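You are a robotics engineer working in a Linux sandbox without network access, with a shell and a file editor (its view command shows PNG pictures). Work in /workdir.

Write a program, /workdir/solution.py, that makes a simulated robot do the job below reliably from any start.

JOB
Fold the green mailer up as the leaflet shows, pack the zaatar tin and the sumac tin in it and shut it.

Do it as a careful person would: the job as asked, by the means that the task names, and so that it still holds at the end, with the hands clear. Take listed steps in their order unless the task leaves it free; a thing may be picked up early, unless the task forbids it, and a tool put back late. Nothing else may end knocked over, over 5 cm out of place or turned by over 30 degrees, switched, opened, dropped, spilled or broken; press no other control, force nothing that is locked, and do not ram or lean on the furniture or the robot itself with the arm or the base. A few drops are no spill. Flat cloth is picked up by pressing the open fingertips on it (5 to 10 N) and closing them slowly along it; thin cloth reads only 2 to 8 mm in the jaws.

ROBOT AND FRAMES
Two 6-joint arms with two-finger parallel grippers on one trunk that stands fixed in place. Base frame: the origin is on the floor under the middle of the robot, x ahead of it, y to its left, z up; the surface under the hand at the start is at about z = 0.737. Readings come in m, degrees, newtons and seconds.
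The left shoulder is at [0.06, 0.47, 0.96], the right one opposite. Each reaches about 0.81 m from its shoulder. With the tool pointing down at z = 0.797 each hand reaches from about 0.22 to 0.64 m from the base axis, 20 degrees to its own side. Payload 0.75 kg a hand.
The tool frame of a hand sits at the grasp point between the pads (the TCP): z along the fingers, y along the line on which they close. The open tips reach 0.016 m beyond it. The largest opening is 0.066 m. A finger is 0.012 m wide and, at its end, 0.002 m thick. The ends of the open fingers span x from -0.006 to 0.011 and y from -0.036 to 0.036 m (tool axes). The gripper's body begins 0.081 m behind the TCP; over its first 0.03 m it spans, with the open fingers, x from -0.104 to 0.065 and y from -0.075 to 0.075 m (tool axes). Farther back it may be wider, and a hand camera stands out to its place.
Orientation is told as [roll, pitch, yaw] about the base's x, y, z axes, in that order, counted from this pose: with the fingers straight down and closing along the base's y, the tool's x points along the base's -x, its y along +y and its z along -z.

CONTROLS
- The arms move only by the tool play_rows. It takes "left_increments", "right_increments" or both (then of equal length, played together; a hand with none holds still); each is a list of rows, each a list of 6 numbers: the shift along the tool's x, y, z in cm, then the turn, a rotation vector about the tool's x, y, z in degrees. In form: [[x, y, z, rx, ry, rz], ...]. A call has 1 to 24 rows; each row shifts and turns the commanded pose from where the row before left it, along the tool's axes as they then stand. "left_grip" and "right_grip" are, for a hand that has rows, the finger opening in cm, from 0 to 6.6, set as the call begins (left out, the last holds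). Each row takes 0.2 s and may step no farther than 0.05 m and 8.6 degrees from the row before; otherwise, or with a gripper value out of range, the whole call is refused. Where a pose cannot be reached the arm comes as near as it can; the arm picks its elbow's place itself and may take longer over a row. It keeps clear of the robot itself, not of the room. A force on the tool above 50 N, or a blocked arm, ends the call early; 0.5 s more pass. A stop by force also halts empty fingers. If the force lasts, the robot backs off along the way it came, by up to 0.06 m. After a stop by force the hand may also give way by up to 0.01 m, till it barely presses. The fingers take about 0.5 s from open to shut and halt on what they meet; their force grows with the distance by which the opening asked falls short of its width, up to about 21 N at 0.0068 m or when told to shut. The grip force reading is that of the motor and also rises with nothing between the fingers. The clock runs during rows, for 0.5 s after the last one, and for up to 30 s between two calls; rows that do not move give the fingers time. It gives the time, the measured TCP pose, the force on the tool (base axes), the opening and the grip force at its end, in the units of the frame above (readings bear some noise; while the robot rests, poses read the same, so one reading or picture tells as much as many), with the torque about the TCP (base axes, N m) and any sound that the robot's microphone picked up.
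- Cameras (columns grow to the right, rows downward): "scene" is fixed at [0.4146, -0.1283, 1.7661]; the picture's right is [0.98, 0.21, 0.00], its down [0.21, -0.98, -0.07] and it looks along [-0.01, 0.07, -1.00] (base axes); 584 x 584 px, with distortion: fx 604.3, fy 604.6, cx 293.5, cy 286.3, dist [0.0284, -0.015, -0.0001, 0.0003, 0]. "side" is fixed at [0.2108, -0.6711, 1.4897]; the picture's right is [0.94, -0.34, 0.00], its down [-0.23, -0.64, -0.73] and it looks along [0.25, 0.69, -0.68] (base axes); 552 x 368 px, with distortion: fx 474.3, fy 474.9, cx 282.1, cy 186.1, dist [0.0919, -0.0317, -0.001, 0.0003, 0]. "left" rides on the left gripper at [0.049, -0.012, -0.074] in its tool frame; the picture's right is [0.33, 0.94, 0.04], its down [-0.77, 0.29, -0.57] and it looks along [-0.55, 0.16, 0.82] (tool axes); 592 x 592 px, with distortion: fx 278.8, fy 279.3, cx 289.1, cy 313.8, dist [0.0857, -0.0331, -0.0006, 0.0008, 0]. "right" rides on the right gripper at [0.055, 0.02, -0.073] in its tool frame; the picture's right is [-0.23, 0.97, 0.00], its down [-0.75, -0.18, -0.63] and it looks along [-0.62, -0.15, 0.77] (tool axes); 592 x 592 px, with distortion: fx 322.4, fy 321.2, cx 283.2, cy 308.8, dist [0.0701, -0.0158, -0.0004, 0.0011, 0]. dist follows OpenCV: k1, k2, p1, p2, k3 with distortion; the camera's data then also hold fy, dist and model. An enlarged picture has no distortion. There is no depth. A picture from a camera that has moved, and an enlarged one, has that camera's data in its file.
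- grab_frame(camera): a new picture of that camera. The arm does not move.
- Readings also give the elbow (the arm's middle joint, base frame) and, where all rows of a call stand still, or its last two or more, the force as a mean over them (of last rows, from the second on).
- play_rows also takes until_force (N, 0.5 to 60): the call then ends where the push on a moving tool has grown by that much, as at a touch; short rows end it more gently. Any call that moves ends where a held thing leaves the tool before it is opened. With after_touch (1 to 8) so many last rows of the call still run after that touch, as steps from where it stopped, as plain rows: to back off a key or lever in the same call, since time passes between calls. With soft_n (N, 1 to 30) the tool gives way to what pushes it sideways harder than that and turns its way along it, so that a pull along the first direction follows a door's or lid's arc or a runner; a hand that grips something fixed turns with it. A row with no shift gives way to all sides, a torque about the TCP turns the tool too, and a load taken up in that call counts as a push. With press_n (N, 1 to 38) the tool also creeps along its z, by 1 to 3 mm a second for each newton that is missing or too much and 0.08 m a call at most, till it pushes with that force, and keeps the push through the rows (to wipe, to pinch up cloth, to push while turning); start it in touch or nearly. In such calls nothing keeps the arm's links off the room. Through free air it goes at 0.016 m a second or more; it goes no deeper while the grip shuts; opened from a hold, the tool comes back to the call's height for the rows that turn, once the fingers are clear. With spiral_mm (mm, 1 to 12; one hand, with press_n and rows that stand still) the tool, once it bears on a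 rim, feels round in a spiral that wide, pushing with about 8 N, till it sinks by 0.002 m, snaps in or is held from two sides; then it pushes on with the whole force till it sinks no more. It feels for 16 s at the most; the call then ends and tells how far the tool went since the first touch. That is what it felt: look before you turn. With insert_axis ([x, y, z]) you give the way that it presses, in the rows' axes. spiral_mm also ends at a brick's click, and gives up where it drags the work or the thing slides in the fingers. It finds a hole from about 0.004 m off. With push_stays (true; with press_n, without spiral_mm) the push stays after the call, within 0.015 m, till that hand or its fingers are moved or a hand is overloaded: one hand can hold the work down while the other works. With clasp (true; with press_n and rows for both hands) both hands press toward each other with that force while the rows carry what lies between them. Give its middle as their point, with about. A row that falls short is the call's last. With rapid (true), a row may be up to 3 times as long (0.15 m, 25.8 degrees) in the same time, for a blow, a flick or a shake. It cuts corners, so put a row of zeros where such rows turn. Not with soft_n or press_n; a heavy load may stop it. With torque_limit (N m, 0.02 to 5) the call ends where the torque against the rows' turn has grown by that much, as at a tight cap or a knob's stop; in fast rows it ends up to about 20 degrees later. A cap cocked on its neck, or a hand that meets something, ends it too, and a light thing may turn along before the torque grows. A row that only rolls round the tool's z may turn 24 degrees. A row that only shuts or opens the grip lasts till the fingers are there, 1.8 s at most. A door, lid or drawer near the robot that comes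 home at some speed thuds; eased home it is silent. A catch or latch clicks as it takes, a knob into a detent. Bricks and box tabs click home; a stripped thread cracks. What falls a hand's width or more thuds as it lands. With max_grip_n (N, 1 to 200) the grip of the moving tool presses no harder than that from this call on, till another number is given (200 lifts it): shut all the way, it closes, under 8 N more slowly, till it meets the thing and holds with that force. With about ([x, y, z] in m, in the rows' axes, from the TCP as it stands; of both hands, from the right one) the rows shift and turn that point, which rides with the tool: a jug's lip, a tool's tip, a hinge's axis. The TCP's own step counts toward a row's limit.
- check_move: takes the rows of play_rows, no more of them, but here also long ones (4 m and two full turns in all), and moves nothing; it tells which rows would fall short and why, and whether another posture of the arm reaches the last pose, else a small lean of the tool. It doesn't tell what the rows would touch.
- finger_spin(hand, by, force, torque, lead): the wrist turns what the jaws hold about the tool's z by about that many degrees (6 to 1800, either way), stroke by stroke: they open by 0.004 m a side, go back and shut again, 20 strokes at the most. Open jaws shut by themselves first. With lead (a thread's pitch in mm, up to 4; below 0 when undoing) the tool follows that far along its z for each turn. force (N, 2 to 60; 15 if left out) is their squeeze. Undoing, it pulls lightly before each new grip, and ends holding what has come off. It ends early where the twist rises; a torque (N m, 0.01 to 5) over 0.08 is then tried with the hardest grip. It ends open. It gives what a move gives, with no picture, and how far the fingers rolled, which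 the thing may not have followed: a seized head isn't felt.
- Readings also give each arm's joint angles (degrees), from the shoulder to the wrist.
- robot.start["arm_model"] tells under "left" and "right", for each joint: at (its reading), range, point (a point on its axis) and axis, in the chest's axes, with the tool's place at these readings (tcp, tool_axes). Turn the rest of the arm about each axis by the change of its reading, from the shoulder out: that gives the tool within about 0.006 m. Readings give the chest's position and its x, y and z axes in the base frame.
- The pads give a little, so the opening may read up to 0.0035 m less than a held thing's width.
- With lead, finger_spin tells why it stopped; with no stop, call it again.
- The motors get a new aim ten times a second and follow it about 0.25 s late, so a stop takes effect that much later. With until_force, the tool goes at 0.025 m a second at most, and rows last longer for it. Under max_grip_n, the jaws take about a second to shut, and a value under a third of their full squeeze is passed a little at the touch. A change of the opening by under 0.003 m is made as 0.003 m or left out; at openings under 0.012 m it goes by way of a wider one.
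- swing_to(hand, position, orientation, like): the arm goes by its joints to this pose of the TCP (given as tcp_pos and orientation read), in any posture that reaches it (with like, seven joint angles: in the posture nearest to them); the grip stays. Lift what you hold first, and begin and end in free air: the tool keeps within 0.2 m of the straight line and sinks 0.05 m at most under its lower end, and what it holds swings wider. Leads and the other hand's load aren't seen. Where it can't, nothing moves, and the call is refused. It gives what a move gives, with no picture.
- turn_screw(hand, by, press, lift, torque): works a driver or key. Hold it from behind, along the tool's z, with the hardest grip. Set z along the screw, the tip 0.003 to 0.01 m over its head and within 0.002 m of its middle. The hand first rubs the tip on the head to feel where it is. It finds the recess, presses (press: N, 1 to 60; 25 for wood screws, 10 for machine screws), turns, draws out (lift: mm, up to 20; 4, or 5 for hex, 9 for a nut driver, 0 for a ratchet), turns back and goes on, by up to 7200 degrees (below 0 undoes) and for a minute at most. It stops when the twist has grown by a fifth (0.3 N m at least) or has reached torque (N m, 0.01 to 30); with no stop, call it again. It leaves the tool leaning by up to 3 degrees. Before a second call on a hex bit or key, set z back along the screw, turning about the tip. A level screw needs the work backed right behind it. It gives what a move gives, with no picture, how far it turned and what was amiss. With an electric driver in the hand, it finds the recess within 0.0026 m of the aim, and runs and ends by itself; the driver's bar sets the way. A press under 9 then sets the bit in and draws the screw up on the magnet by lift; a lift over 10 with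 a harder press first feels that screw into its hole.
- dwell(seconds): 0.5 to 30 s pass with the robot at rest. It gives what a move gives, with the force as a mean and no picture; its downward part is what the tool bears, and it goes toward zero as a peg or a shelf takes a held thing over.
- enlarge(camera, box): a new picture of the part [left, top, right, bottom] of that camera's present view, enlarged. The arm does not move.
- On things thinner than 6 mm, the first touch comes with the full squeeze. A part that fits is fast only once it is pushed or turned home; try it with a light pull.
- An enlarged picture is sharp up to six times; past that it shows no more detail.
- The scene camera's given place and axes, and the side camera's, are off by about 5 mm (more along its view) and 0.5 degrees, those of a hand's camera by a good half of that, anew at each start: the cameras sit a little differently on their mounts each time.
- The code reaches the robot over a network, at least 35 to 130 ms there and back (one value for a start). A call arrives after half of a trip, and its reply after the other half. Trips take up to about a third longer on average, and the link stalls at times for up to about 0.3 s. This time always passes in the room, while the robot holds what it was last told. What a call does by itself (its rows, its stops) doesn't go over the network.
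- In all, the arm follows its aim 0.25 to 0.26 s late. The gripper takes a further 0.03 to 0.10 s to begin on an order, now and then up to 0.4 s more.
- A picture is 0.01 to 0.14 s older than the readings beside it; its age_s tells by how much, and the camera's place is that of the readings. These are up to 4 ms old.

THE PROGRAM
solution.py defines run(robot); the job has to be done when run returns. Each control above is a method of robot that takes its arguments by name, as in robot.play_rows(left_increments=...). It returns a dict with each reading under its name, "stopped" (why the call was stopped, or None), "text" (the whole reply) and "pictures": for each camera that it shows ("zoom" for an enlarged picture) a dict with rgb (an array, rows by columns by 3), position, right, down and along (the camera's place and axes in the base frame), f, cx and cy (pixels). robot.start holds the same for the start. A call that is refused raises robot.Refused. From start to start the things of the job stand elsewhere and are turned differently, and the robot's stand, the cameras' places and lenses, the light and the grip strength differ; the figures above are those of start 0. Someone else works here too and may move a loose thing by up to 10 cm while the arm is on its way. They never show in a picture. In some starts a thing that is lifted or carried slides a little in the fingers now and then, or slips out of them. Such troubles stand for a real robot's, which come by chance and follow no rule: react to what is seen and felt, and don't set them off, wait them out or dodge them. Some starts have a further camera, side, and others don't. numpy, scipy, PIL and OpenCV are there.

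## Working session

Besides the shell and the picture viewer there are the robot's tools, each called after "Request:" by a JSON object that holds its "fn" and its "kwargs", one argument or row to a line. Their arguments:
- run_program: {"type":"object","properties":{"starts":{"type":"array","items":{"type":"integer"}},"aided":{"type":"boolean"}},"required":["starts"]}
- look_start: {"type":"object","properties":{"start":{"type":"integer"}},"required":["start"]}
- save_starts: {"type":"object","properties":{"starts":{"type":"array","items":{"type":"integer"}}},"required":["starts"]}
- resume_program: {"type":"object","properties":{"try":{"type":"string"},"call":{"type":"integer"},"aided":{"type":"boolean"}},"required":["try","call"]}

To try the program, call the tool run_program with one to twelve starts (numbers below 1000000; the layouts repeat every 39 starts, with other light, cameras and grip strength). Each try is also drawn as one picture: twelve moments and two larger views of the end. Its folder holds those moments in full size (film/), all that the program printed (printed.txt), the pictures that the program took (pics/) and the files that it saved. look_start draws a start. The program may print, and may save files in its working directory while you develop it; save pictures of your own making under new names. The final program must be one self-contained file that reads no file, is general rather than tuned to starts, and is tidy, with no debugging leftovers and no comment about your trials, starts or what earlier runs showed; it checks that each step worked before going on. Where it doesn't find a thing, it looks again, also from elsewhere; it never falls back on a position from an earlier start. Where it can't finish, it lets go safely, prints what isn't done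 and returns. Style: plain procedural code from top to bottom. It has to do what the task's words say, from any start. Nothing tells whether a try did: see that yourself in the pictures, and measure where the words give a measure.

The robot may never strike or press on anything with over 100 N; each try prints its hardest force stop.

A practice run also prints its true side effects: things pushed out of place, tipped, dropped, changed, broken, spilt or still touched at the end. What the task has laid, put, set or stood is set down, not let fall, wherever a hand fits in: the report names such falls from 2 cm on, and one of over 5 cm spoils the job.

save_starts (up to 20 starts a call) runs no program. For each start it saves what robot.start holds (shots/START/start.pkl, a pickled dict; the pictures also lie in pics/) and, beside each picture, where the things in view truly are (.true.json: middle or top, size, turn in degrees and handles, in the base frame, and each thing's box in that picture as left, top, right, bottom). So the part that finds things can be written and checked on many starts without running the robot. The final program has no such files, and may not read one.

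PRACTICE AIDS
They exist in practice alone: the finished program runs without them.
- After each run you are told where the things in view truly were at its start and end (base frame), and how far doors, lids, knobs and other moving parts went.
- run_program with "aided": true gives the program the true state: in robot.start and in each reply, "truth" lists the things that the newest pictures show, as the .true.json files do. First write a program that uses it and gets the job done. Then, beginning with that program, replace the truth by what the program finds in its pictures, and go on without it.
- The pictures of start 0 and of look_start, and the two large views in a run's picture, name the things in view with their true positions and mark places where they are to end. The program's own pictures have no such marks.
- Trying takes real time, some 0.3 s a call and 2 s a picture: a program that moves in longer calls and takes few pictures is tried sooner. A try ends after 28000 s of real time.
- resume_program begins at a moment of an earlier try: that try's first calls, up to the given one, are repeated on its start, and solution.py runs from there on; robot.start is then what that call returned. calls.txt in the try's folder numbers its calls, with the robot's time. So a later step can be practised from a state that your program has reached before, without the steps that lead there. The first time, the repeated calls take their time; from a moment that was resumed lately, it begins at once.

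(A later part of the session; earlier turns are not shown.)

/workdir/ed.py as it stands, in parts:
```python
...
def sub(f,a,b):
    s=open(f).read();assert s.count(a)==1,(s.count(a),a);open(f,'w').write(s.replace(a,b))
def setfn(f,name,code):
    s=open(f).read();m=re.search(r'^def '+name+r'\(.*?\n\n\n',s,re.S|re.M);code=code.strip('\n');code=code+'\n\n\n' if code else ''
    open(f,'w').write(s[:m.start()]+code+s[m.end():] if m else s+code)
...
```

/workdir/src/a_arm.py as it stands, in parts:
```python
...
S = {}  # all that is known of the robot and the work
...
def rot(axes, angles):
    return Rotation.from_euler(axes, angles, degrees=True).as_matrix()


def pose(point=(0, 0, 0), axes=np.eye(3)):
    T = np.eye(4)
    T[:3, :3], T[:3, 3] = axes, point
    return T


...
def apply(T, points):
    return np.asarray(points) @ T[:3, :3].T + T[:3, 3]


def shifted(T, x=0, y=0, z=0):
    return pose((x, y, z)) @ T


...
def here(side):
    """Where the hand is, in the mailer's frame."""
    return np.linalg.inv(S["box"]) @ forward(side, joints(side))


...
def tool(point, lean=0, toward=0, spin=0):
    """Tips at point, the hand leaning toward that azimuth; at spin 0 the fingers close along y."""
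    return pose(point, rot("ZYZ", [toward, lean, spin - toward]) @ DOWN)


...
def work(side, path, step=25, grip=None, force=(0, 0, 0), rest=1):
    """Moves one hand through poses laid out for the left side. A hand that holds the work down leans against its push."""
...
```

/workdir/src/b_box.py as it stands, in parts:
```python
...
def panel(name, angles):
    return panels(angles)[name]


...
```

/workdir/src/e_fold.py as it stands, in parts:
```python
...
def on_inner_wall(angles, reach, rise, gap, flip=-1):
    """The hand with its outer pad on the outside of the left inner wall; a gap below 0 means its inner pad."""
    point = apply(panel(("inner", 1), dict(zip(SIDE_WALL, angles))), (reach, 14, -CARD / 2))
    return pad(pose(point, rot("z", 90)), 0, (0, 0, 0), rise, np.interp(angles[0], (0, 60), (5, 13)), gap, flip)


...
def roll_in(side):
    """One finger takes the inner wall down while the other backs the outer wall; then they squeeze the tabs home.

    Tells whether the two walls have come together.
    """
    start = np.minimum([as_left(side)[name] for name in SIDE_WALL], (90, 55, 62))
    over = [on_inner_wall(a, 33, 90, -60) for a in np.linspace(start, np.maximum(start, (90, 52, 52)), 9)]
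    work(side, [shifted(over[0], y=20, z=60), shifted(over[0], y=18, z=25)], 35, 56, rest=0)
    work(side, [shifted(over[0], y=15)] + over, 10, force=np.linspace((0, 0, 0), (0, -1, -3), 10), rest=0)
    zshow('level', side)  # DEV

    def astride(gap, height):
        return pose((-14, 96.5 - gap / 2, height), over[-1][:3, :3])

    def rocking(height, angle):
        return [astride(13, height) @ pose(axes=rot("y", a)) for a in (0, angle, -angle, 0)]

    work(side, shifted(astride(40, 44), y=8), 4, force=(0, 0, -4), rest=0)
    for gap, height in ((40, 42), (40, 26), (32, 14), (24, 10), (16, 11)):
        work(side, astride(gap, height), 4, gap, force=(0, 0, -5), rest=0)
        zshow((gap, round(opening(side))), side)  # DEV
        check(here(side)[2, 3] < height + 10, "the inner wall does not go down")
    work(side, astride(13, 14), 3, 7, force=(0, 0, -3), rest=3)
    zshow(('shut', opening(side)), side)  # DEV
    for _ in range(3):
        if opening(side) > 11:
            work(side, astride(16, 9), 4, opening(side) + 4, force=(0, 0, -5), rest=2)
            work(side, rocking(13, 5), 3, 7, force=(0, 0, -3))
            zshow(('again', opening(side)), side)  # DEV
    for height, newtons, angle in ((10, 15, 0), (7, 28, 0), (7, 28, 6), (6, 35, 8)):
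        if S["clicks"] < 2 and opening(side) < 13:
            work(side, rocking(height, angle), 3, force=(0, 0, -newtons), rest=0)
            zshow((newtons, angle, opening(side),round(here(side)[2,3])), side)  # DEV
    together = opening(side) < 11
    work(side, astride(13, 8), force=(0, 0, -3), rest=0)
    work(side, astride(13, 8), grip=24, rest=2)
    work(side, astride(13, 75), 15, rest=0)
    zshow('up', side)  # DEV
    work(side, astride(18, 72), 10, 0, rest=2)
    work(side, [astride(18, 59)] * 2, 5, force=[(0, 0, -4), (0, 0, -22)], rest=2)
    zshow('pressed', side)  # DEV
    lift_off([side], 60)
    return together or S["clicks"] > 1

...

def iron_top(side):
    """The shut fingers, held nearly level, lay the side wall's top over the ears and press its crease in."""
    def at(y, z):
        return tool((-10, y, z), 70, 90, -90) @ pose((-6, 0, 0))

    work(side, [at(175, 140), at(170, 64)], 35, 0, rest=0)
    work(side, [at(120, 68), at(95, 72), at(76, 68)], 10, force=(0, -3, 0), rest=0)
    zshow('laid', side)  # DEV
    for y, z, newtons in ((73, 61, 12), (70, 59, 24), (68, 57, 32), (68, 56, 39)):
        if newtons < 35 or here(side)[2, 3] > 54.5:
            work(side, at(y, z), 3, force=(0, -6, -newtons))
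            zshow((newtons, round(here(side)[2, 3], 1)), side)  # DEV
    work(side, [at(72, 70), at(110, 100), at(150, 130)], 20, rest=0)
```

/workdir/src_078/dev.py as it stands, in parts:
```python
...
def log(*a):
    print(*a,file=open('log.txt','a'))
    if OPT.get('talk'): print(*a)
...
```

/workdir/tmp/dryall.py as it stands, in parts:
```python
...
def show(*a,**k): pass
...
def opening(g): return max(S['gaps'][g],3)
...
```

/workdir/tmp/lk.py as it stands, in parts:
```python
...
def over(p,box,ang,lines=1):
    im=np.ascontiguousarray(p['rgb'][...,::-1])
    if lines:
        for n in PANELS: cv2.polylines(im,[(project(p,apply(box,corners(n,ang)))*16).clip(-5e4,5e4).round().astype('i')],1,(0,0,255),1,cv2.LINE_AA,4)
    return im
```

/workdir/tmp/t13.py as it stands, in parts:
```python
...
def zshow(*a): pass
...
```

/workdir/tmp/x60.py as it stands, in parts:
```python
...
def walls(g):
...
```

```bash
cd /workdir; cat src/dev.py
```

```text
import os;os.environ.update(OMP_NUM_THREADS="1");cv2.setNumThreads(1)
import pickle
np.set_printoptions(suppress=True,precision=1,linewidth=200)
TN={'front':'front wall','back':'back wall','lid':'lid','tuck':'tuck flap'}
for g,n in HAND.items():
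    TN.update({('outer',g):n+' outer wall',('top',g):n+' wall top',('inner',g):n+' inner wall',('front ear',g):n+' front ear',('back ear',g):n+' back ear',('wing',g):n+' lid wing'})
def short(k): return k if isinstance(k,str) else k[0].replace('front ','f').replace('back ','b')+'.LR'[k[1]]
def truth(r=None): return {t['name'].replace('green mailer','').strip():t for t in (r or S['reply']).get('truth',[])}
def true_box(r=None):
    T=truth(r);m=T[''];return level((*(np.array(m['centre'])*1000),m['yaw']+90))
def show(tag,hs=(),r=None):
    T=TR;m=truth(r).get('');A=S.setdefault('true',{});ch=[]
    for k,v in TN.items():
        if v in T and abs(T[v]['now']-A.get(k,0))>0.9: ch.append(f"{short(k)}={T[v]['now']:.0f}");A[k]=T[v]['now']
    b=''
    if m:
        d=difference(S['box'],true_box(r))[[0,1,2,5]].round().astype(int).tolist()+[m['tilt']]
        if d!=S.get('lastd'): b='box'+str(d).replace(' ','')
        S['lastd']=d
    f=lambda a:str(np.round(a).astype(int).tolist()).replace(' ','')
    log(tag,*['.LR'[g]+'e'+f((here(g)-aimed(g))[:3,3])+'F'+f(S['reply'][HAND[g]+'_wrist_force']) for g in hs],b,*ch,*[l for l in S['reply']['text'].split('\n') if l and not l.startswith(('left','right','chest','t:'))])
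TR={};CNT=[0]
class Spy:
    def __init__(s,rb): s.rb=rb;s.start=rb and rb.start;s.Refused=rb and rb.Refused
    def __getattr__(s,n):
        def f(**k):
            r=getattr(s.rb,n)(**k);TR.update({k:dict(v,n=CNT[0]) for k,v in truth(r).items()} if 'truth' in r else {});CNT[0]+=n=='check_move'
            if any(w in r['text'].lower() for w in('click','sound','thud','crack')): log('SOUND',{k:v for k,v in r.items() if 'sound' in k or 'hear' in k})
            return r
        return f
def save(tag='state'):
    pickle.dump({k:v for k,v in S.items() if k not in('robot',)},open(tag+'.pkl','wb'));log('saved',tag,'t',S['reply']['t'])
def load(robot,run,tag='state'):
    import glob
    S.update(pickle.load(open(glob.glob(f'/workdir/runs/{run}*/{tag}.pkl')[0],'rb')));S['robot']=Spy(robot)
def snap(name='side',r=170):
    if name not in S['cameras']: room_picture(name)
    return room_picture(name,apply(S['box'],[(x,y,z) for x in(-r*.7,r*.7) for y in(-r,r) for z in(0,r)]))
def tangles():
    T=TR;A=dict(S['angles'])
    for k,v in TN.items():
        if v in T: A[k]=T[v]['now']
    return A
def keep(p,tag):
    n=S['nk']=S.get('nk',0)+1
    pickle.dump(dict(pics=[{k:v for k,v in q.items() if k not in('smooth','card')} for q in p],box=S['box'],angles=dict(S['angles']),tag=tag,true={k:TR[v]['now'] for k,v in TN.items() if v in TR and TR[v]['n']>CNT[0]-len(p)},hands={g:here(g) for g in HAND},gaps={g:opening(g) for g in HAND}),open(f'look{n:02d}.pkl','wb'))
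def tlook(sides,tag=''):
    """aided stand-in for look()"""
    P=[hand_picture(g) for g in sides]+[snap('scene',215)];T=TR
    if S.get('zs'): zshow('',sides[0])
    for k,v in TN.items():
        if v in T: S['angles'][k]=T[v]['now']
    if '' in T:
        tb=level((*(np.array(T['']['centre'])*1000),T['']['yaw']+90))
        if 'toff' not in S: S['toff']=S['box']@np.linalg.inv(tb)
        d=difference(S['box'],S['toff']@tb);S['box']=S['box']@level((d[0],d[1],0,d[5]))
    print('LOOK',tag,*[f'{short(k)}={v:.0f}' for k,v in S['angles'].items() if abs(v)>1.5 and abs(v-S.get('la',{}).get(k,0))>.9],'' in T and (d[[0,1,5]].round().astype(int).tolist(),T['']['tilt']));S['la']=dict(S['angles'])
    keep(P,tag)
def zshow(tag,g,cam='side'):
    hs=[g] if g else HAND
    if not S.get('zs'): return show(tag,hs)
    if not S.get('side',1): cam='scene'
    if cam not in S['cameras']: room_picture(cam)
    room_picture(cam,apply(S['box'],[(x,y*g,z) for x in(-70,70) for y in(70,210) for z in(0,130)] if S['zs']==1 else [(x,y,z) for x in(-80,80) for y in(-110,110) for z in(0,190)]))
    if S['zs']==3: S['robot'].grab_frame(camera=HAND[-g or 1])
    show(tag,hs)
def guard(f):
    import traceback
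    try: f()
    except Exception as e: print('EXC',repr(e)[:200],*[f'{t.name}:{t.lineno}' for t in traceback.extract_tb(e.__traceback__)[1:]])
def looked(before,exp,e):
    o=[]
    for k,v in S['angles'].items():
        t=TR.get(TN[k]);t=t['now'] if t and t['n']>=CNT[0]-1 else None
        bad=t is not None and abs(t-v)>3
        if k in exp or abs(v-before[1].get(k,0))>4 or bad: o.append(f'{short(k)}={v:.0f}'+(f'/{t:.0f}' if bad else '?'*(t is None)))
    d=difference(before[0],S['box'])[[0,1,5]].round().astype(int).tolist();m=TR.get('')
    if m and m['n']>=CNT[0]-1:
        tb=level((*(np.array(m['centre'])*1000),m['yaw']+90));S.setdefault('toff',S['box']@np.linalg.inv(tb));er=difference(S['box'],S['toff']@tb)[[0,1,5]]
        if abs(er).max()>2.5 or m['tilt']: o.append(f"ERR{er}t{m['tilt']}")
    log('L%d'%S['nk'],*o,*([d] if max(map(abs,d))>2 else []),round(e))
def log(*a):
    print(*a,file=open('log.txt','a'))
    if OPT.get('talk'): print(*a)
def failed(step,e):
    import traceback
    a=('FAIL t',S['reply']['t'],str(e)[:110],*[f'{t.name}:{t.lineno}' for t in traceback.extract_tb(e.__traceback__)[1:] if t.name not in('work','move','play','check')])
    print(*a);print(*a,file=open('log.txt','a'));S['angles'] and snap('side' if S.get('side',1) else 'scene')
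    S['fails']=S.get('fails',0)+1
    if OPT.get('stop') and S['fails']>=OPT['stop']: raise SystemExit
OPT={}
def stage(robot,n):
    """OPT: run (state to load), first, last, set"""
    if n==0: S['robot']=Spy(robot);S['side']='side' in robot.start.get('pictures',{})
    if n<OPT.get('first',0) or n>OPT.get('last',99): return False
    if n==OPT.get('first',0):
        if 'run' in OPT: load(robot,OPT['run'],OPT.get('tag',f's{n}'))
        S.update(zs=0,verbose=0,fails=0,fine=None);S.update(OPT.get('set',{}))
    else: save(f's{n}')
    return True
_play=play
def play(commands,grip,**o):
    """S['fine']=(function name, rows): play in pieces and show each"""
    import inspect
    n=S.get('fine')
    if not n or n[0] not in [f.function for f in inspect.stack()]: return _play(commands,grip,**o)
    k=max(map(len,commands.values()))
    if k<n[2]: return _play(commands,grip,**o),show(('p',k,here(n[3])[:3,3].round().astype(int).tolist()),[n[3]])
    for i in range(0,k,n[1]):
        _play({g:c[i:i+n[1]] for g,c in commands.items()},grip,**o)
        zshow((i,here(n[3])[:3,3].round().astype(int).tolist(),(S['command'][n[3]]-read_pose(n[3]))[:3,3].round().astype(int).tolist()),n[3])
```

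```bash
cd /workdir && cat sec.sh at.sh b.sh; cat > tmp/s1.py <<'E'
import glob,re,sys
for d in sorted(sum([glob.glob(f'runs/{r}_start*') for r in sys.argv[1:]],[])):
    try: L=open(d+'/log.txt').read().split('\n')
    except: continue
    A={};o=None
    for l in L:
        if not l.startswith('L'):
            for k,v in re.findall(r'(\w+)=(-?\d+)',l): A[k]=int(v)
        s='R' if ' Re[' in l else 'L'
        if l.startswith('laid'): o=[d[5:],s,'back',A.get('back'),'front',A.get('front')]
        if o is None: continue
        if re.match(r'\((32|39), np',l): iron=A.get('top'+s)
        if l.startswith('level'): o+=['iron',iron,'lev',A.get('outer'+s)]
        if l.startswith("('shut'"): o+=['shut',l.split()[1][:-1],'b',A.get('back'),A.get('top'+s)]
        if re.match(r'\((15|28|35|38), ',l) and 'shut' in o: o+=[str(A.get('top'+s))+('c' if 'click' in l else '')]
        if l.startswith('up'): o+=['up',A.get('top'+s)]
        if l.startswith('pressed') and 'up' in o or l.startswith('FAIL'):
            print(*o,'pr',A.get('top'+s),'c' if 'click' in l else '','FAIL' if l.startswith('FAIL') else '');o=None
E
python tmp/s1.py 076 078 080 085
```

```text
# sec.sh RUN FROM TO starts...
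r=$1;a=$2;b=$3;shift 3
for s in "$@"; do echo == $s; awk "/saved s$a /{p=1;next} /saved s$b /{p=0} p" runs/${r}_start$s/log.txt | grep -v '^SOUND' | sed 's/stops so far.*//' | cut -c1-${W:-150} | head -${N:-99}; done
# call numbers of the saved states of a run
d=$(ls -d runs/$1*); echo $d $(cat $d/printed.txt $d/log.txt 2>/dev/null | grep saved | while read a tag t v; do echo $tag=$(grep -F " $v s" $d/calls.txt | tail -1 | awk '{print $1}'); done)
cat src/a_arm.py src/b_box.py src/c_eye.py src/d_job.py src/e_fold.py src/f_shut.py src/g_main.py src/dev.py > solution.py; echo "OPT.update($1)" >> solution.py; [ -n "$2" ] && cat $2 >> solution.py; python -m py_compile solution.py
076_start0 R back 91 front 90 pr None  FAILTraceback (most recent call last):
  File "/workdir/tmp/s1.py", line 13, in <module>
    if l.startswith('level'): o+=['iron',iron,'lev',A.get('outer'+s)]
                                         ^^^^
NameError: name 'iron' is not defined
```

```bash
cd /workdir && sed -i "s/    A={};o=None/    A={};o=None;iron=None/" tmp/s1.py && python tmp/s1.py 076 078 080 085
```

```text
076_start0 R back 91 front 90 pr None  FAIL
076_start19 R back 88 front 90 iron None lev 85 shut 14.6 b 88 72 75 81c 82 up 82 pr 95  
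076_start19 L back 88 front 90 iron None lev 77 shut 8.5 b 88 70 70 80 80c up 80 pr 88  
076_start2 R back 89 front 89 iron None lev 74 shut 8.8 b 89 70 75 81c 81 up 81 pr 81  
076_start2 L back 89 front 88 iron None lev 71 pr 2  FAIL
076_start27 R back 89 front 90 iron None lev 81 shut 15.2 b 89 75 80c 80 80 up 80 pr 82  
076_start27 L back 89 front 89 iron None lev 71 pr 86  FAIL
076_start5 R back 91 front 91 iron None lev 77 shut 8.6 b 91 70 72 80c 80 up 80 pr 87  
076_start5 L back 90 front 89 iron None lev 77 shut 8.6 b 90 70 76 80c 80 up 80 pr 80  
078_start0 R back 91 front 90 iron 91 lev 77 shut 8.8 b 91 70 76 81c 81 up 81 pr 88  
078_start0 L back 90 front 89 iron 98 lev 87 shut 14.6 b 90 73 70 70 74 up 78 pr 91 c 
078_start13 R back 88 front 91 iron 93 lev 90 shut 17.2 b 88 78 75 74 74 up 71 pr 71  
078_start22 R back 86 front 90 iron 94 lev 88 shut 8.8 b 87 70 70 71 81c up 81 pr 82  
078_start22 L back 87 front 89 iron 99 lev 86 shut 8.5 b 88 74 76 82c 85 up 85 pr 95  
078_start24 R back 89 front 90 iron 91 lev 79 shut 8.7 b 89 70 78 81c 81 up 81 pr 90  
078_start24 L back 89 front 89 iron 88 lev 76 shut 8.7 b 89 70 70 81c 81 up 81 pr 87  
078_start27 R back 90 front 90 iron 91 lev 82 shut 8.4 b 91 70 70 70 70 up 50 pr 53  
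078_start30 R back 90 front 91 iron 98 lev 86 shut 8.7 b 90 70 81c 81 81 up 81 pr 94  
078_start30 L back 88 front 89 iron 94 lev 77 shut 8.7 b 88 70 82c 82 82 up 82 pr 89  
078_start33 R back 89 front 89 iron 91 lev 77 shut 8.8 b 89 70 73 81c 81 up 81 pr 86  
078_start33 L back 89 front 89 iron 94 lev 78 shut 8.4 b 89 70 70 77 81c up 81 pr 94  
078_start5 R back 90 front 91 iron 91 lev 74 shut 9.0 b 90 70 80 80c 80 up 80 pr 91  
078_start5 L back 89 front 89 iron 94 lev 78 shut 9.0 b 89 71 80c 80 80 up 80 pr 95  
080_start13 R back 78 front 92 up None iron 82 lev 90 shut 9.0 b 84 69 72 80c up 79 pr 84  
080_start13 L back 88 front 88 iron 90 lev 80 shut 9.0 b 88 70 80c up 80 pr 94  
080_start17 R back 80 front 91 up None iron 92 lev 85 shut 8.6 b 84 75 75 80c up 80 pr 80  
080_start17 L back 87 front 89 iron 99 lev 88 shut 8.6 b 87 70 80c up 80 pr 93  
080_start30 R back 80 front 92 up None iron 86 lev 84 shut 8.7 b 84 70 81c up 81 pr 89  
080_start30 L back 88 front 89 iron 95 lev 85 shut 8.7 b 88 72 83c up 83 pr 88  
085_start11 R back 82 front 90 iron 81 lev 85 shut 8.6 b 84 70 70 70 70 72 up 44 pr 44  
085_start11 R back 83 front 90 iron 37 lev 86 pr None  FAIL
085_start11 R back 83 front 90 iron 34 lev 80 pr None  FAIL
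085_start15 R back 82 front 89 iron 86 lev 77 shut 8.5 b 84 71 71 81c up 80 pr 87  
085_start15 L back 88 front 89 iron 91 lev 75 shut 8.5 b 88 70 70 72 80c up 80 pr 90  
085_start19 R back 84 front 91 iron 91 lev 79 shut 8.8 b 84 69 69 69 69 71 up 70 pr 70  
085_start19 R back 83 front 92 iron 35 lev 81 pr None  FAIL
085_start19 R back 85 front 91 iron 35 lev 81 pr None  FAIL
085_start2 R back 85 front 90 iron 91 lev 77 shut 8.4 b 85 70 70 77 80c up 80 pr 89  
085_start2 L back 88 front 89 iron 91 lev 74 shut 8.6 b 89 70 79 80c up 80 pr 91  
085_start22 R back 80 front 90 iron 76 lev 89 shut 8.3 b 83 67 67 68 68 68 up 40 pr 42  
085_start22 R back 80 front 90 iron 34 lev 77 shut 8.3 b 90 60 60 62 66 69 up 40 pr 44  
085_start22 R back 83 front 91 iron 18 lev 70 pr 2  FAIL
085_start28 R back 81 front 90 iron 81 lev 81 shut 8.4 b 83 69 69 70 73 74 up 72 pr 81 c 
085_start28 L back 88 front 89 iron 89 lev 73 shut 8.7 b 89 70 80 80c up 80 pr 91  
085_start31 R back 85 front 90 iron 91 lev 74 shut 8.5 b 86 70 71 80 80c up 80 pr 89  
085_start31 L back 87 front 90 iron 91 lev 72 shut 8.5 b 89 70 73 81c up 81 pr 90  
085_start36 R back 87 front 90 iron 91 lev 73 pr None  FAIL
085_start36 R back 84 front 91 iron 50 lev 73 pr None  FAIL
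085_start36 R back 86 front 92 iron 36 lev 73 pr None  FAIL
085_start4 R back 86 front 90 iron 89 lev 74 shut 8.6 b 86 70 70 80c up 80 pr 91  
085_start4 L back 87 front 90 iron 89 lev 72 shut 8.6 b 87 70 78 81c up 81 pr 87  
085_start9 R back 85 front 90 iron 90 lev 83 shut 8.6 b 86 70 70 80c up 80 pr 90  
085_start9 L back 88 front 89 iron 92 lev 78 shut 8.6 b 88 72 72 80c up 80 pr 93  
```

```bash
cd /workdir && cp -r src src_085 && cat ed.py && cat > tmp/e.py <<'E'
from ed import *
setfn(E,'hold_ears','''def on_ears(wall, ear, gap=26):
    """The hand with a finger across each left ear, where the back wall and its ear stand at these angles."""
    name = ("back ear", 1)
    contact = pose(apply(panel(name, {"back": wall, name: ear}), (39, -46.3, 0)), rot("y", max(wall, 86) - 92))
    return contact @ tool((0, 0, 0), 66, 90, -90) @ pose((-11.5, -6 - gap / 2, 19))


def hold_ears(side):
    """Lays a finger across each ear of this side and presses them down, which raises both walls.

    The back wall is left leaning a little, or the side wall would not pass the wing.
    """
    now, upright = (S["angles"]["back"], S["angles"]["back ear", side]), (86, 100)
    start = on_ears(*now)
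    work(side, [shifted(start, -10, 70, 60), shifted(start, -4, 40, 16), shifted(start, 0, 0, 10)], 30, 26, rest=0)
    work(side, start, 3, force=(0, 0, -5), rest=0)
    show('on', [side])  # DEV
    work(side, [on_ears(*both) for both in np.linspace(now, upright, 10)], force=(-2, -2, -10))
    show('drawn', [side])  # DEV
    work(side, on_ears(*upright), force=(0, -5, -22))
    show('pressed', [side])  # DEV


def draw_upright(side):
    """The fingers on the ears close a little and so draw the back wall upright, whose ear would else stand too high."""
    lean = min(89 - S["angles"]["back"], 10)
    if lean > 2:
        gap = 26 - max(0.85 * lean, 3.1)
        work(side, on_ears(86 + lean, 100, gap), 3, gap, force=(0, -5, -22), rest=2)
        S["angles"]["back"] += lean
        show(('upright', round(lean), opening(side)), [side])  # DEV
''')
setfn(E,'iron_top','''def iron_top(side):
    """The shut fingers, held nearly level, lay the side wall's top over the ears and press its crease in."""
    def at(y, z):
        return tool((-10, y, z), 70, 90, -90) @ pose((-6, 0, 0))

    work(side, [at(175, 140), at(170, 64)], 35, 0, rest=0)
    work(side, [at(120, 68), at(95, 72), at(76, 68)], 10, force=(0, -3, 0), rest=0)
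    zshow('laid', side)  # DEV
    if not S["locked"]:
        draw_upright(-side)
    for y, z, newtons in ((73, 61, 12), (70, 59, 24), (68, 57, 32), (68, 56, 39)):
        if newtons < 35 or here(side)[2, 3] > 54.5:
            work(side, at(y, z), 3, force=(0, -6, -newtons))
            zshow((newtons, round(here(side)[2, 3], 1)), side)  # DEV
    work(side, [at(72, 70), at(110, 100), at(150, 130)], 20, rest=0)
''')
sub(E,"shifted(over[0], y=18, z=25)], 35, 56, rest=0)","shifted(over[0], y=18, z=25)], 35, 66, rest=0)")
sub(E,"on_inner_wall(a, 33, 90, -60)","on_inner_wall(a, 33, 90, -70)")
sub(E,"shifted(astride(40, 44), y=8)","shifted(astride(40, 44), y=13)")
sub(E,"for gap, height in ((40, 42), (40, 26)","work(side, shifted(astride(40, 43), y=6), 4, 52, force=(0, 0, -4), rest=0)\n    for gap, height in ((40, 42), (40, 26)")
sub(E,'''    work(side, astride(13, 14), 3, 7, force=(0, 0, -3), rest=3)
    zshow(('shut', opening(side)), side)  # DEV
    for _ in range(3):
        if opening(side) > 11:
            work(side, astride(16, 9), 4, opening(side) + 4, force=(0, 0, -5), rest=2)
            work(side, rocking(13, 5), 3, 7, force=(0, 0, -3))
            zshow(('again', opening(side)), side)  # DEV
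    for height, newtons, angle in ((10, 15, 0), (7, 28, 0), (7, 28, 6), (6, 35, 8)):
        if S["clicks"] < 2 and opening(side) < 13:
            work(side, rocking(height, angle), 3, force=(0, 0, -newtons), rest=0)
            zshow((newtons, angle, opening(side),round(here(side)[2,3])), side)  # DEV
    together = opening(side) < 11
    work(side, astride(13, 8), force=(0, 0, -3), rest=0)
''','''    for gap, newtons in ((7, 28), (4, 38), (6, 36)):
        work(side, astride(13, 14), 3, gap, force=(0, 0, -3), rest=3)
        zshow(('shut', opening(side)), side)  # DEV
        for _ in range(3):
            if opening(side) > 11:
                work(side, astride(16, 9), 4, opening(side) + 4, force=(0, 0, -5), rest=2)
                work(side, rocking(13, 5), 3, gap, force=(0, 0, -3))
                zshow(('again', opening(side)), side)  # DEV
        for height, share, angle in ((10, 0.55, 0), (7, 1, 0), (7, 1, 6)):
            if S["clicks"] < 2 and opening(side) < 13:
                work(side, rocking(height, angle), 3, force=(0, 0, -newtons * share), rest=0)
                zshow((round(newtons*share), angle, opening(side),round(here(side)[2,3])), side)  # DEV
        together = opening(side) < 11
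        work(side, astride(13, 8), force=(0, 0, -3), rest=0)
        if S["clicks"] > 1 or gap == 6:
            break
        work(side, astride(13, 8), grip=opening(side) + 4, force=(0, 0, -3), rest=2)
        work(side, astride(13, 16), 4, rest=0)
''')
E
PYTHONPATH=. python tmp/e.py; for s in 22 19 36 11; do sh at.sh 085_start$s; done; sh b.sh "stop=1,run='085_start22',first=8,last=8,talk=1"
```

```text
import re
def sub(f,a,b):
    s=open(f).read();assert s.count(a)==1,(s.count(a),a);open(f,'w').write(s.replace(a,b))
def setfn(f,name,code):
    s=open(f).read();m=re.search(r'^def '+name+r'\(.*?\n\n\n',s,re.S|re.M);code=code.strip('\n');code=code+'\n\n\n' if code else ''
    open(f,'w').write(s[:m.start()]+code+s[m.end():] if m else s+code)
A,B,C,D='src/a_arm.py','src/b_box.py','src/c_eye.py','src/d_job.py'
E='src/e_fold.py'
F='src/f_shut.py'
G='src/g_main.py'
runs/085_start22 s1=132 s2=196 s3=268 s4=313 s5=395 s6=425 s7=473 s8=519
runs/085_start19 s1=129 s2=194 s3=243 s4=288 s5=369 s6=401 s7=448 s8=495
runs/085_start36 s1=112 s2=177 s3=226 s4=271 s5=352 s6=383 s7=447 s8=493
runs/085_start11 s1=71 s2=135 s3=185 s4=229 s5=310 s6=341 s7=405 s8=451
```

Request:
{"fn": "resume_program", "kwargs": {
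  "try": "085_start22",
  "call": 519,
  "aided": true
}}

```text
start 22: the program ran to its end; ended at 706 s after 127 calls; force stops 0; side effects: tin board was pushed out of place; picture: runs/086_start22/film.png
truly, at the start (base frame, m): green mailer middle [0.337, -0.294, 0.742], turned -96.0 degrees; zaatar tin middle [0.349, -0.023, 0.765], turned 43.0 degrees; green mailer inside top [0.341, -0.294, 0.744], turned -96.0 degrees; sumac tin middle [0.458, -0.005, 0.765], turned -46.0 degrees; green mailer left inner wall middle [0.354, -0.112, 0.742], turned to 0.0 degrees (shut 90.0, open 0.0); narrow beech board middle [0.416, 0.007, 0.746], turned -79.0 degrees; green mailer left wall top middle [0.351, -0.143, 0.742], turned to 0.0 degrees (shut 90.0, open 0.0); green mailer left front ear middle [0.263, -0.17, 0.742], turned to -0.0 degrees (shut 90.0, open 0.0); green mailer left outer wall middle [0.348, -0.173, 0.742], turned to -0.0 degrees (shut 90.0, open 0.0); green mailer right back ear middle [0.41, -0.417, 0.742], turned to 0.0 degrees (shut 90.0, open 0.0); green mailer right wall top middle [0.322, -0.445, 0.742], turned to 0.0 degrees (shut 90.0, open 0.0); green mailer right outer wall middle [0.325, -0.414, 0.742], turned to -0.0 degrees (shut 90.0, open 0.0); green mailer right inner wall middle [0.319, -0.475, 0.742], turned to 0.0 degrees (shut 90.0, open 0.0); green mailer left back ear middle [0.433, -0.187, 0.742], turned to 0.0 degrees (shut 90.0, open 0.0); green mailer right lid wing middle [0.499, -0.412, 0.742], turned to 0.0 degrees (shut 90.0, open 0.0); green mailer right front ear middle [0.241, -0.401, 0.742], turned to -0.0 degrees (shut 90.0, open 0.0)
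truly, at the end (base frame, m): green mailer middle [0.401, -0.034, 0.742], turned -92.0 degrees; zaatar tin middle [0.351, 0.248, 0.765], turned 43.0 degrees; green mailer inside top [0.405, -0.034, 0.744], turned -92.0 degrees; sumac tin middle [0.459, 0.267, 0.765], turned -46.0 degrees; green mailer right lid wing middle [0.456, -0.138, 0.856], turned to 1.3 degrees (shut 90.0, open 0.0); green mailer left lid wing middle [0.464, 0.066, 0.856], turned to -0.8 degrees (shut 90.0, open 0.0); green mailer right wall top middle [0.398, -0.124, 0.798], turned to 84.9 degrees (shut 90.0, open 0.0); green mailer right outer wall middle [0.398, -0.128, 0.77], turned to 89.5 degrees (shut 90.0, open 0.0); green mailer left front ear middle [0.371, 0.057, 0.769], turned to 90.5 degrees (shut 90.0, open 0.0); green mailer right inner wall middle [0.398, -0.12, 0.771], turned to 94.4 degrees (shut 90.0, open 0.0); green mailer right front ear middle [0.365, -0.123, 0.769], turned to 89.5 degrees (shut 90.0, open 0.0); green mailer right back ear middle [0.431, -0.125, 0.768], turned to 89.5 degrees (shut 90.0, open 0.0); green mailer tuck flap middle [0.46, -0.036, 0.936], turned to -0.0 degrees (shut 90.0, open 0.0); green mailer left back ear middle [0.437, 0.058, 0.768], turned to 82.9 degrees (shut 90.0, open 0.0); green mailer lid middle [0.46, -0.036, 0.855], turned to -0.3 degrees (shut 90.0, open 0.0); green mailer left wall top middle [0.406, 0.118, 0.743], turned to -0.4 degrees (shut 90.0, open 0.0)
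truly, parts that move: green mailer left inner wall turns from 90 (shut) to 0 (open) degrees: 0 at the start, 0 to 0.5 on the way, 0.3 at the end; green mailer left wall top turns from 90 (shut) to 0 (open) degrees: 0 at the start, -0.4 to 0 on the way, -0.4 at the end; green mailer left front ear turns from 90 (shut) to 0 (open) degrees: -0 at the start, -0 to 172 on the way, 90.5 at the end; green mailer left outer wall turns from 90 (shut) to 0 (open) degrees: -0 at the start, -0.6 to 1.3 on the way, 0.9 at the end; green mailer right back ear turns from 90 (shut) to 0 (open) degrees: 0 at the start, -0.7 to 161.6 on the way, 89.5 at the end; green mailer right wall top turns from 90 (shut) to 0 (open) degrees: 0 at the start, -0.1 to 91.8 on the way, 84.9 at the end; green mailer right outer wall turns from 90 (shut) to 0 (open) degrees: -0 at the start, -0 to 91.6 on the way, 89.5 at the end; green mailer right inner wall turns from 90 (shut) to 0 (open) degrees: 0 at the start, 0 to 110.9 on the way, 94.4 at the end
L22 back=59/56 lid=6? 560
on Le[-3,-2,0]F[-7,4,10] box[-2,-2,-1,-1,0] back=56 bearL=84 outerR=47 topR=6 innerR=32 fearR=90 bearR=83
drawn Le[0,2,0]F[2,1,16]  back=80 fearL=95 bearL=92
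pressed Le[-1,3,-1]F[3,-1,25]  back=82
L23 front=93 back=81 fearL=89/96 bearL=83/95 [0, 4, 1] 68
laid Re[1,6,2]F[-5,-4,6] box[-2,-4,-1,-1,0] front=90 lid=0 fearL=97 bearL=96 outerR=90 topR=16 innerR=56 bearR=90
('upright', 8, 17.3) Le[-4,-1,-1]F[0,1,23] box[-3,-3,-1,0,0] front=89
(12, np.float64(63.0)) Re[-8,8,-4]F[-4,-3,17]  topR=29 innerR=73
(24, np.float64(56.6)) Re[-9,3,-8]F[-3,-4,27]  outerR=84 topR=90 innerR=22 bearR=89
(32, np.float64(56.5)) Re[-9,0,-6]F[4,2,34]  topR=92 innerR=18 fearR=89
(39, np.float64(56.4)) Re[-9,0,-5]F[6,6,44] 
L24 front=88 fearL=89/96 bearL=84/95 outerR=49? topR=47/50 innerR=46/39 [-4, 0, 0] 29
level Re[0,5,-3]F[-5,-6,2] box[-1,-3,-1,-1,0] back=90 outerR=77 topR=66 innerR=49
(40, 40) Re[1,-2,-5]F[-4,-7,6] box[-3,-6,-1,-1,0] fearL=94 bearL=92 outerR=90 topR=70 innerR=54 bearR=90
(40, 40) Re[2,-2,-5]F[-1,-2,6]  topR=79 innerR=60
(32, 32) Re[2,0,-4]F[2,2,4] box[-2,-3,-1,0,0] fearL=98 bearL=97 outerR=88 topR=88 innerR=67
STOP Le[-9,-3,0]F[-2,1,4] Re[2,-2,-9]F[-1,0,0] box[-2,0,-1,0,0] fearL=102 bearL=102 topR=79 innerR=87 stopped in row 2 (right hand): the held thing left the tool; the commanded pose is now the measured one
(24, 24) Re[-2,0,-8]F[6,10,0] box[-3,0,-1,0,0] front=90 back=91 topR=81
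(16, 16) Re[-5,3,-5]F[6,10,-7] box[-4,-1,1,-1,1] outerL=1 topR=72 innerR=100
('shut', 8.5) Re[-5,1,-7]F[6,10,-9]  outerR=90 topR=69 innerR=111
(15, 0, 8.5, 3) Re[-7,1,-7]F[2,5,9] box[-6,-1,-1,-1,0] innerR=110
(28, 0, 8.5, 3) Re[-7,1,-4]F[-3,-2,24]  topR=71 innerR=109
(28, 6, 8.5, 1) Re[-7,1,-6]F[7,10,9]  topR=79 innerR=102
('shut', 8.5) Re[-1,0,1]F[-6,-7,5] box[-6,-2,-1,-1,0]
SOUND {'heard': 'click, click'}
(21, 0, 8.5, 15) Re[0,0,5]F[-3,-3,31]  bearL=101 topR=80 innerR=100 heard: click, click
up Re[1,0,0]F[0,0,-6] box[-5,-1,-1,-1,0] bearL=102
pressed Re[-2,0,-2]F[3,0,18]  topR=85 innerR=95
L25 front=78/90 fearL=89/103 bearL=84/102 outerR=87 topR=90/85 innerR=20? bearR=88? [-5, 2, 0] 176
L26 fearL=89 bearL=82 topR=90/85 innerR=90/94 [3, -2, -4] 81
```

```bash
cd /workdir && cat > tmp/e.py <<'E'
from ed import *
sub(E,"((7, 28), (4, 38), (6, 36))","((7, 27), (4, 32), (6, 35))")
sub(E,"for height, share, angle in ((10, 0.55, 0), (7, 1, 0), (7, 1, 6)):","for share, angle in ((0.6, 0), (1, 0), (1, 6)):")
sub(E,"rocking(height, angle), 3, force=(0, 0, -newtons * share)","rocking(here(side)[2, 3] - 1, angle), 3, force=(0, 0, -newtons * share)")
E
PYTHONPATH=. python tmp/e.py; sh b.sh "stop=1,run='085_start19',first=8,last=8,talk=1"
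```

```text
(no output)
```

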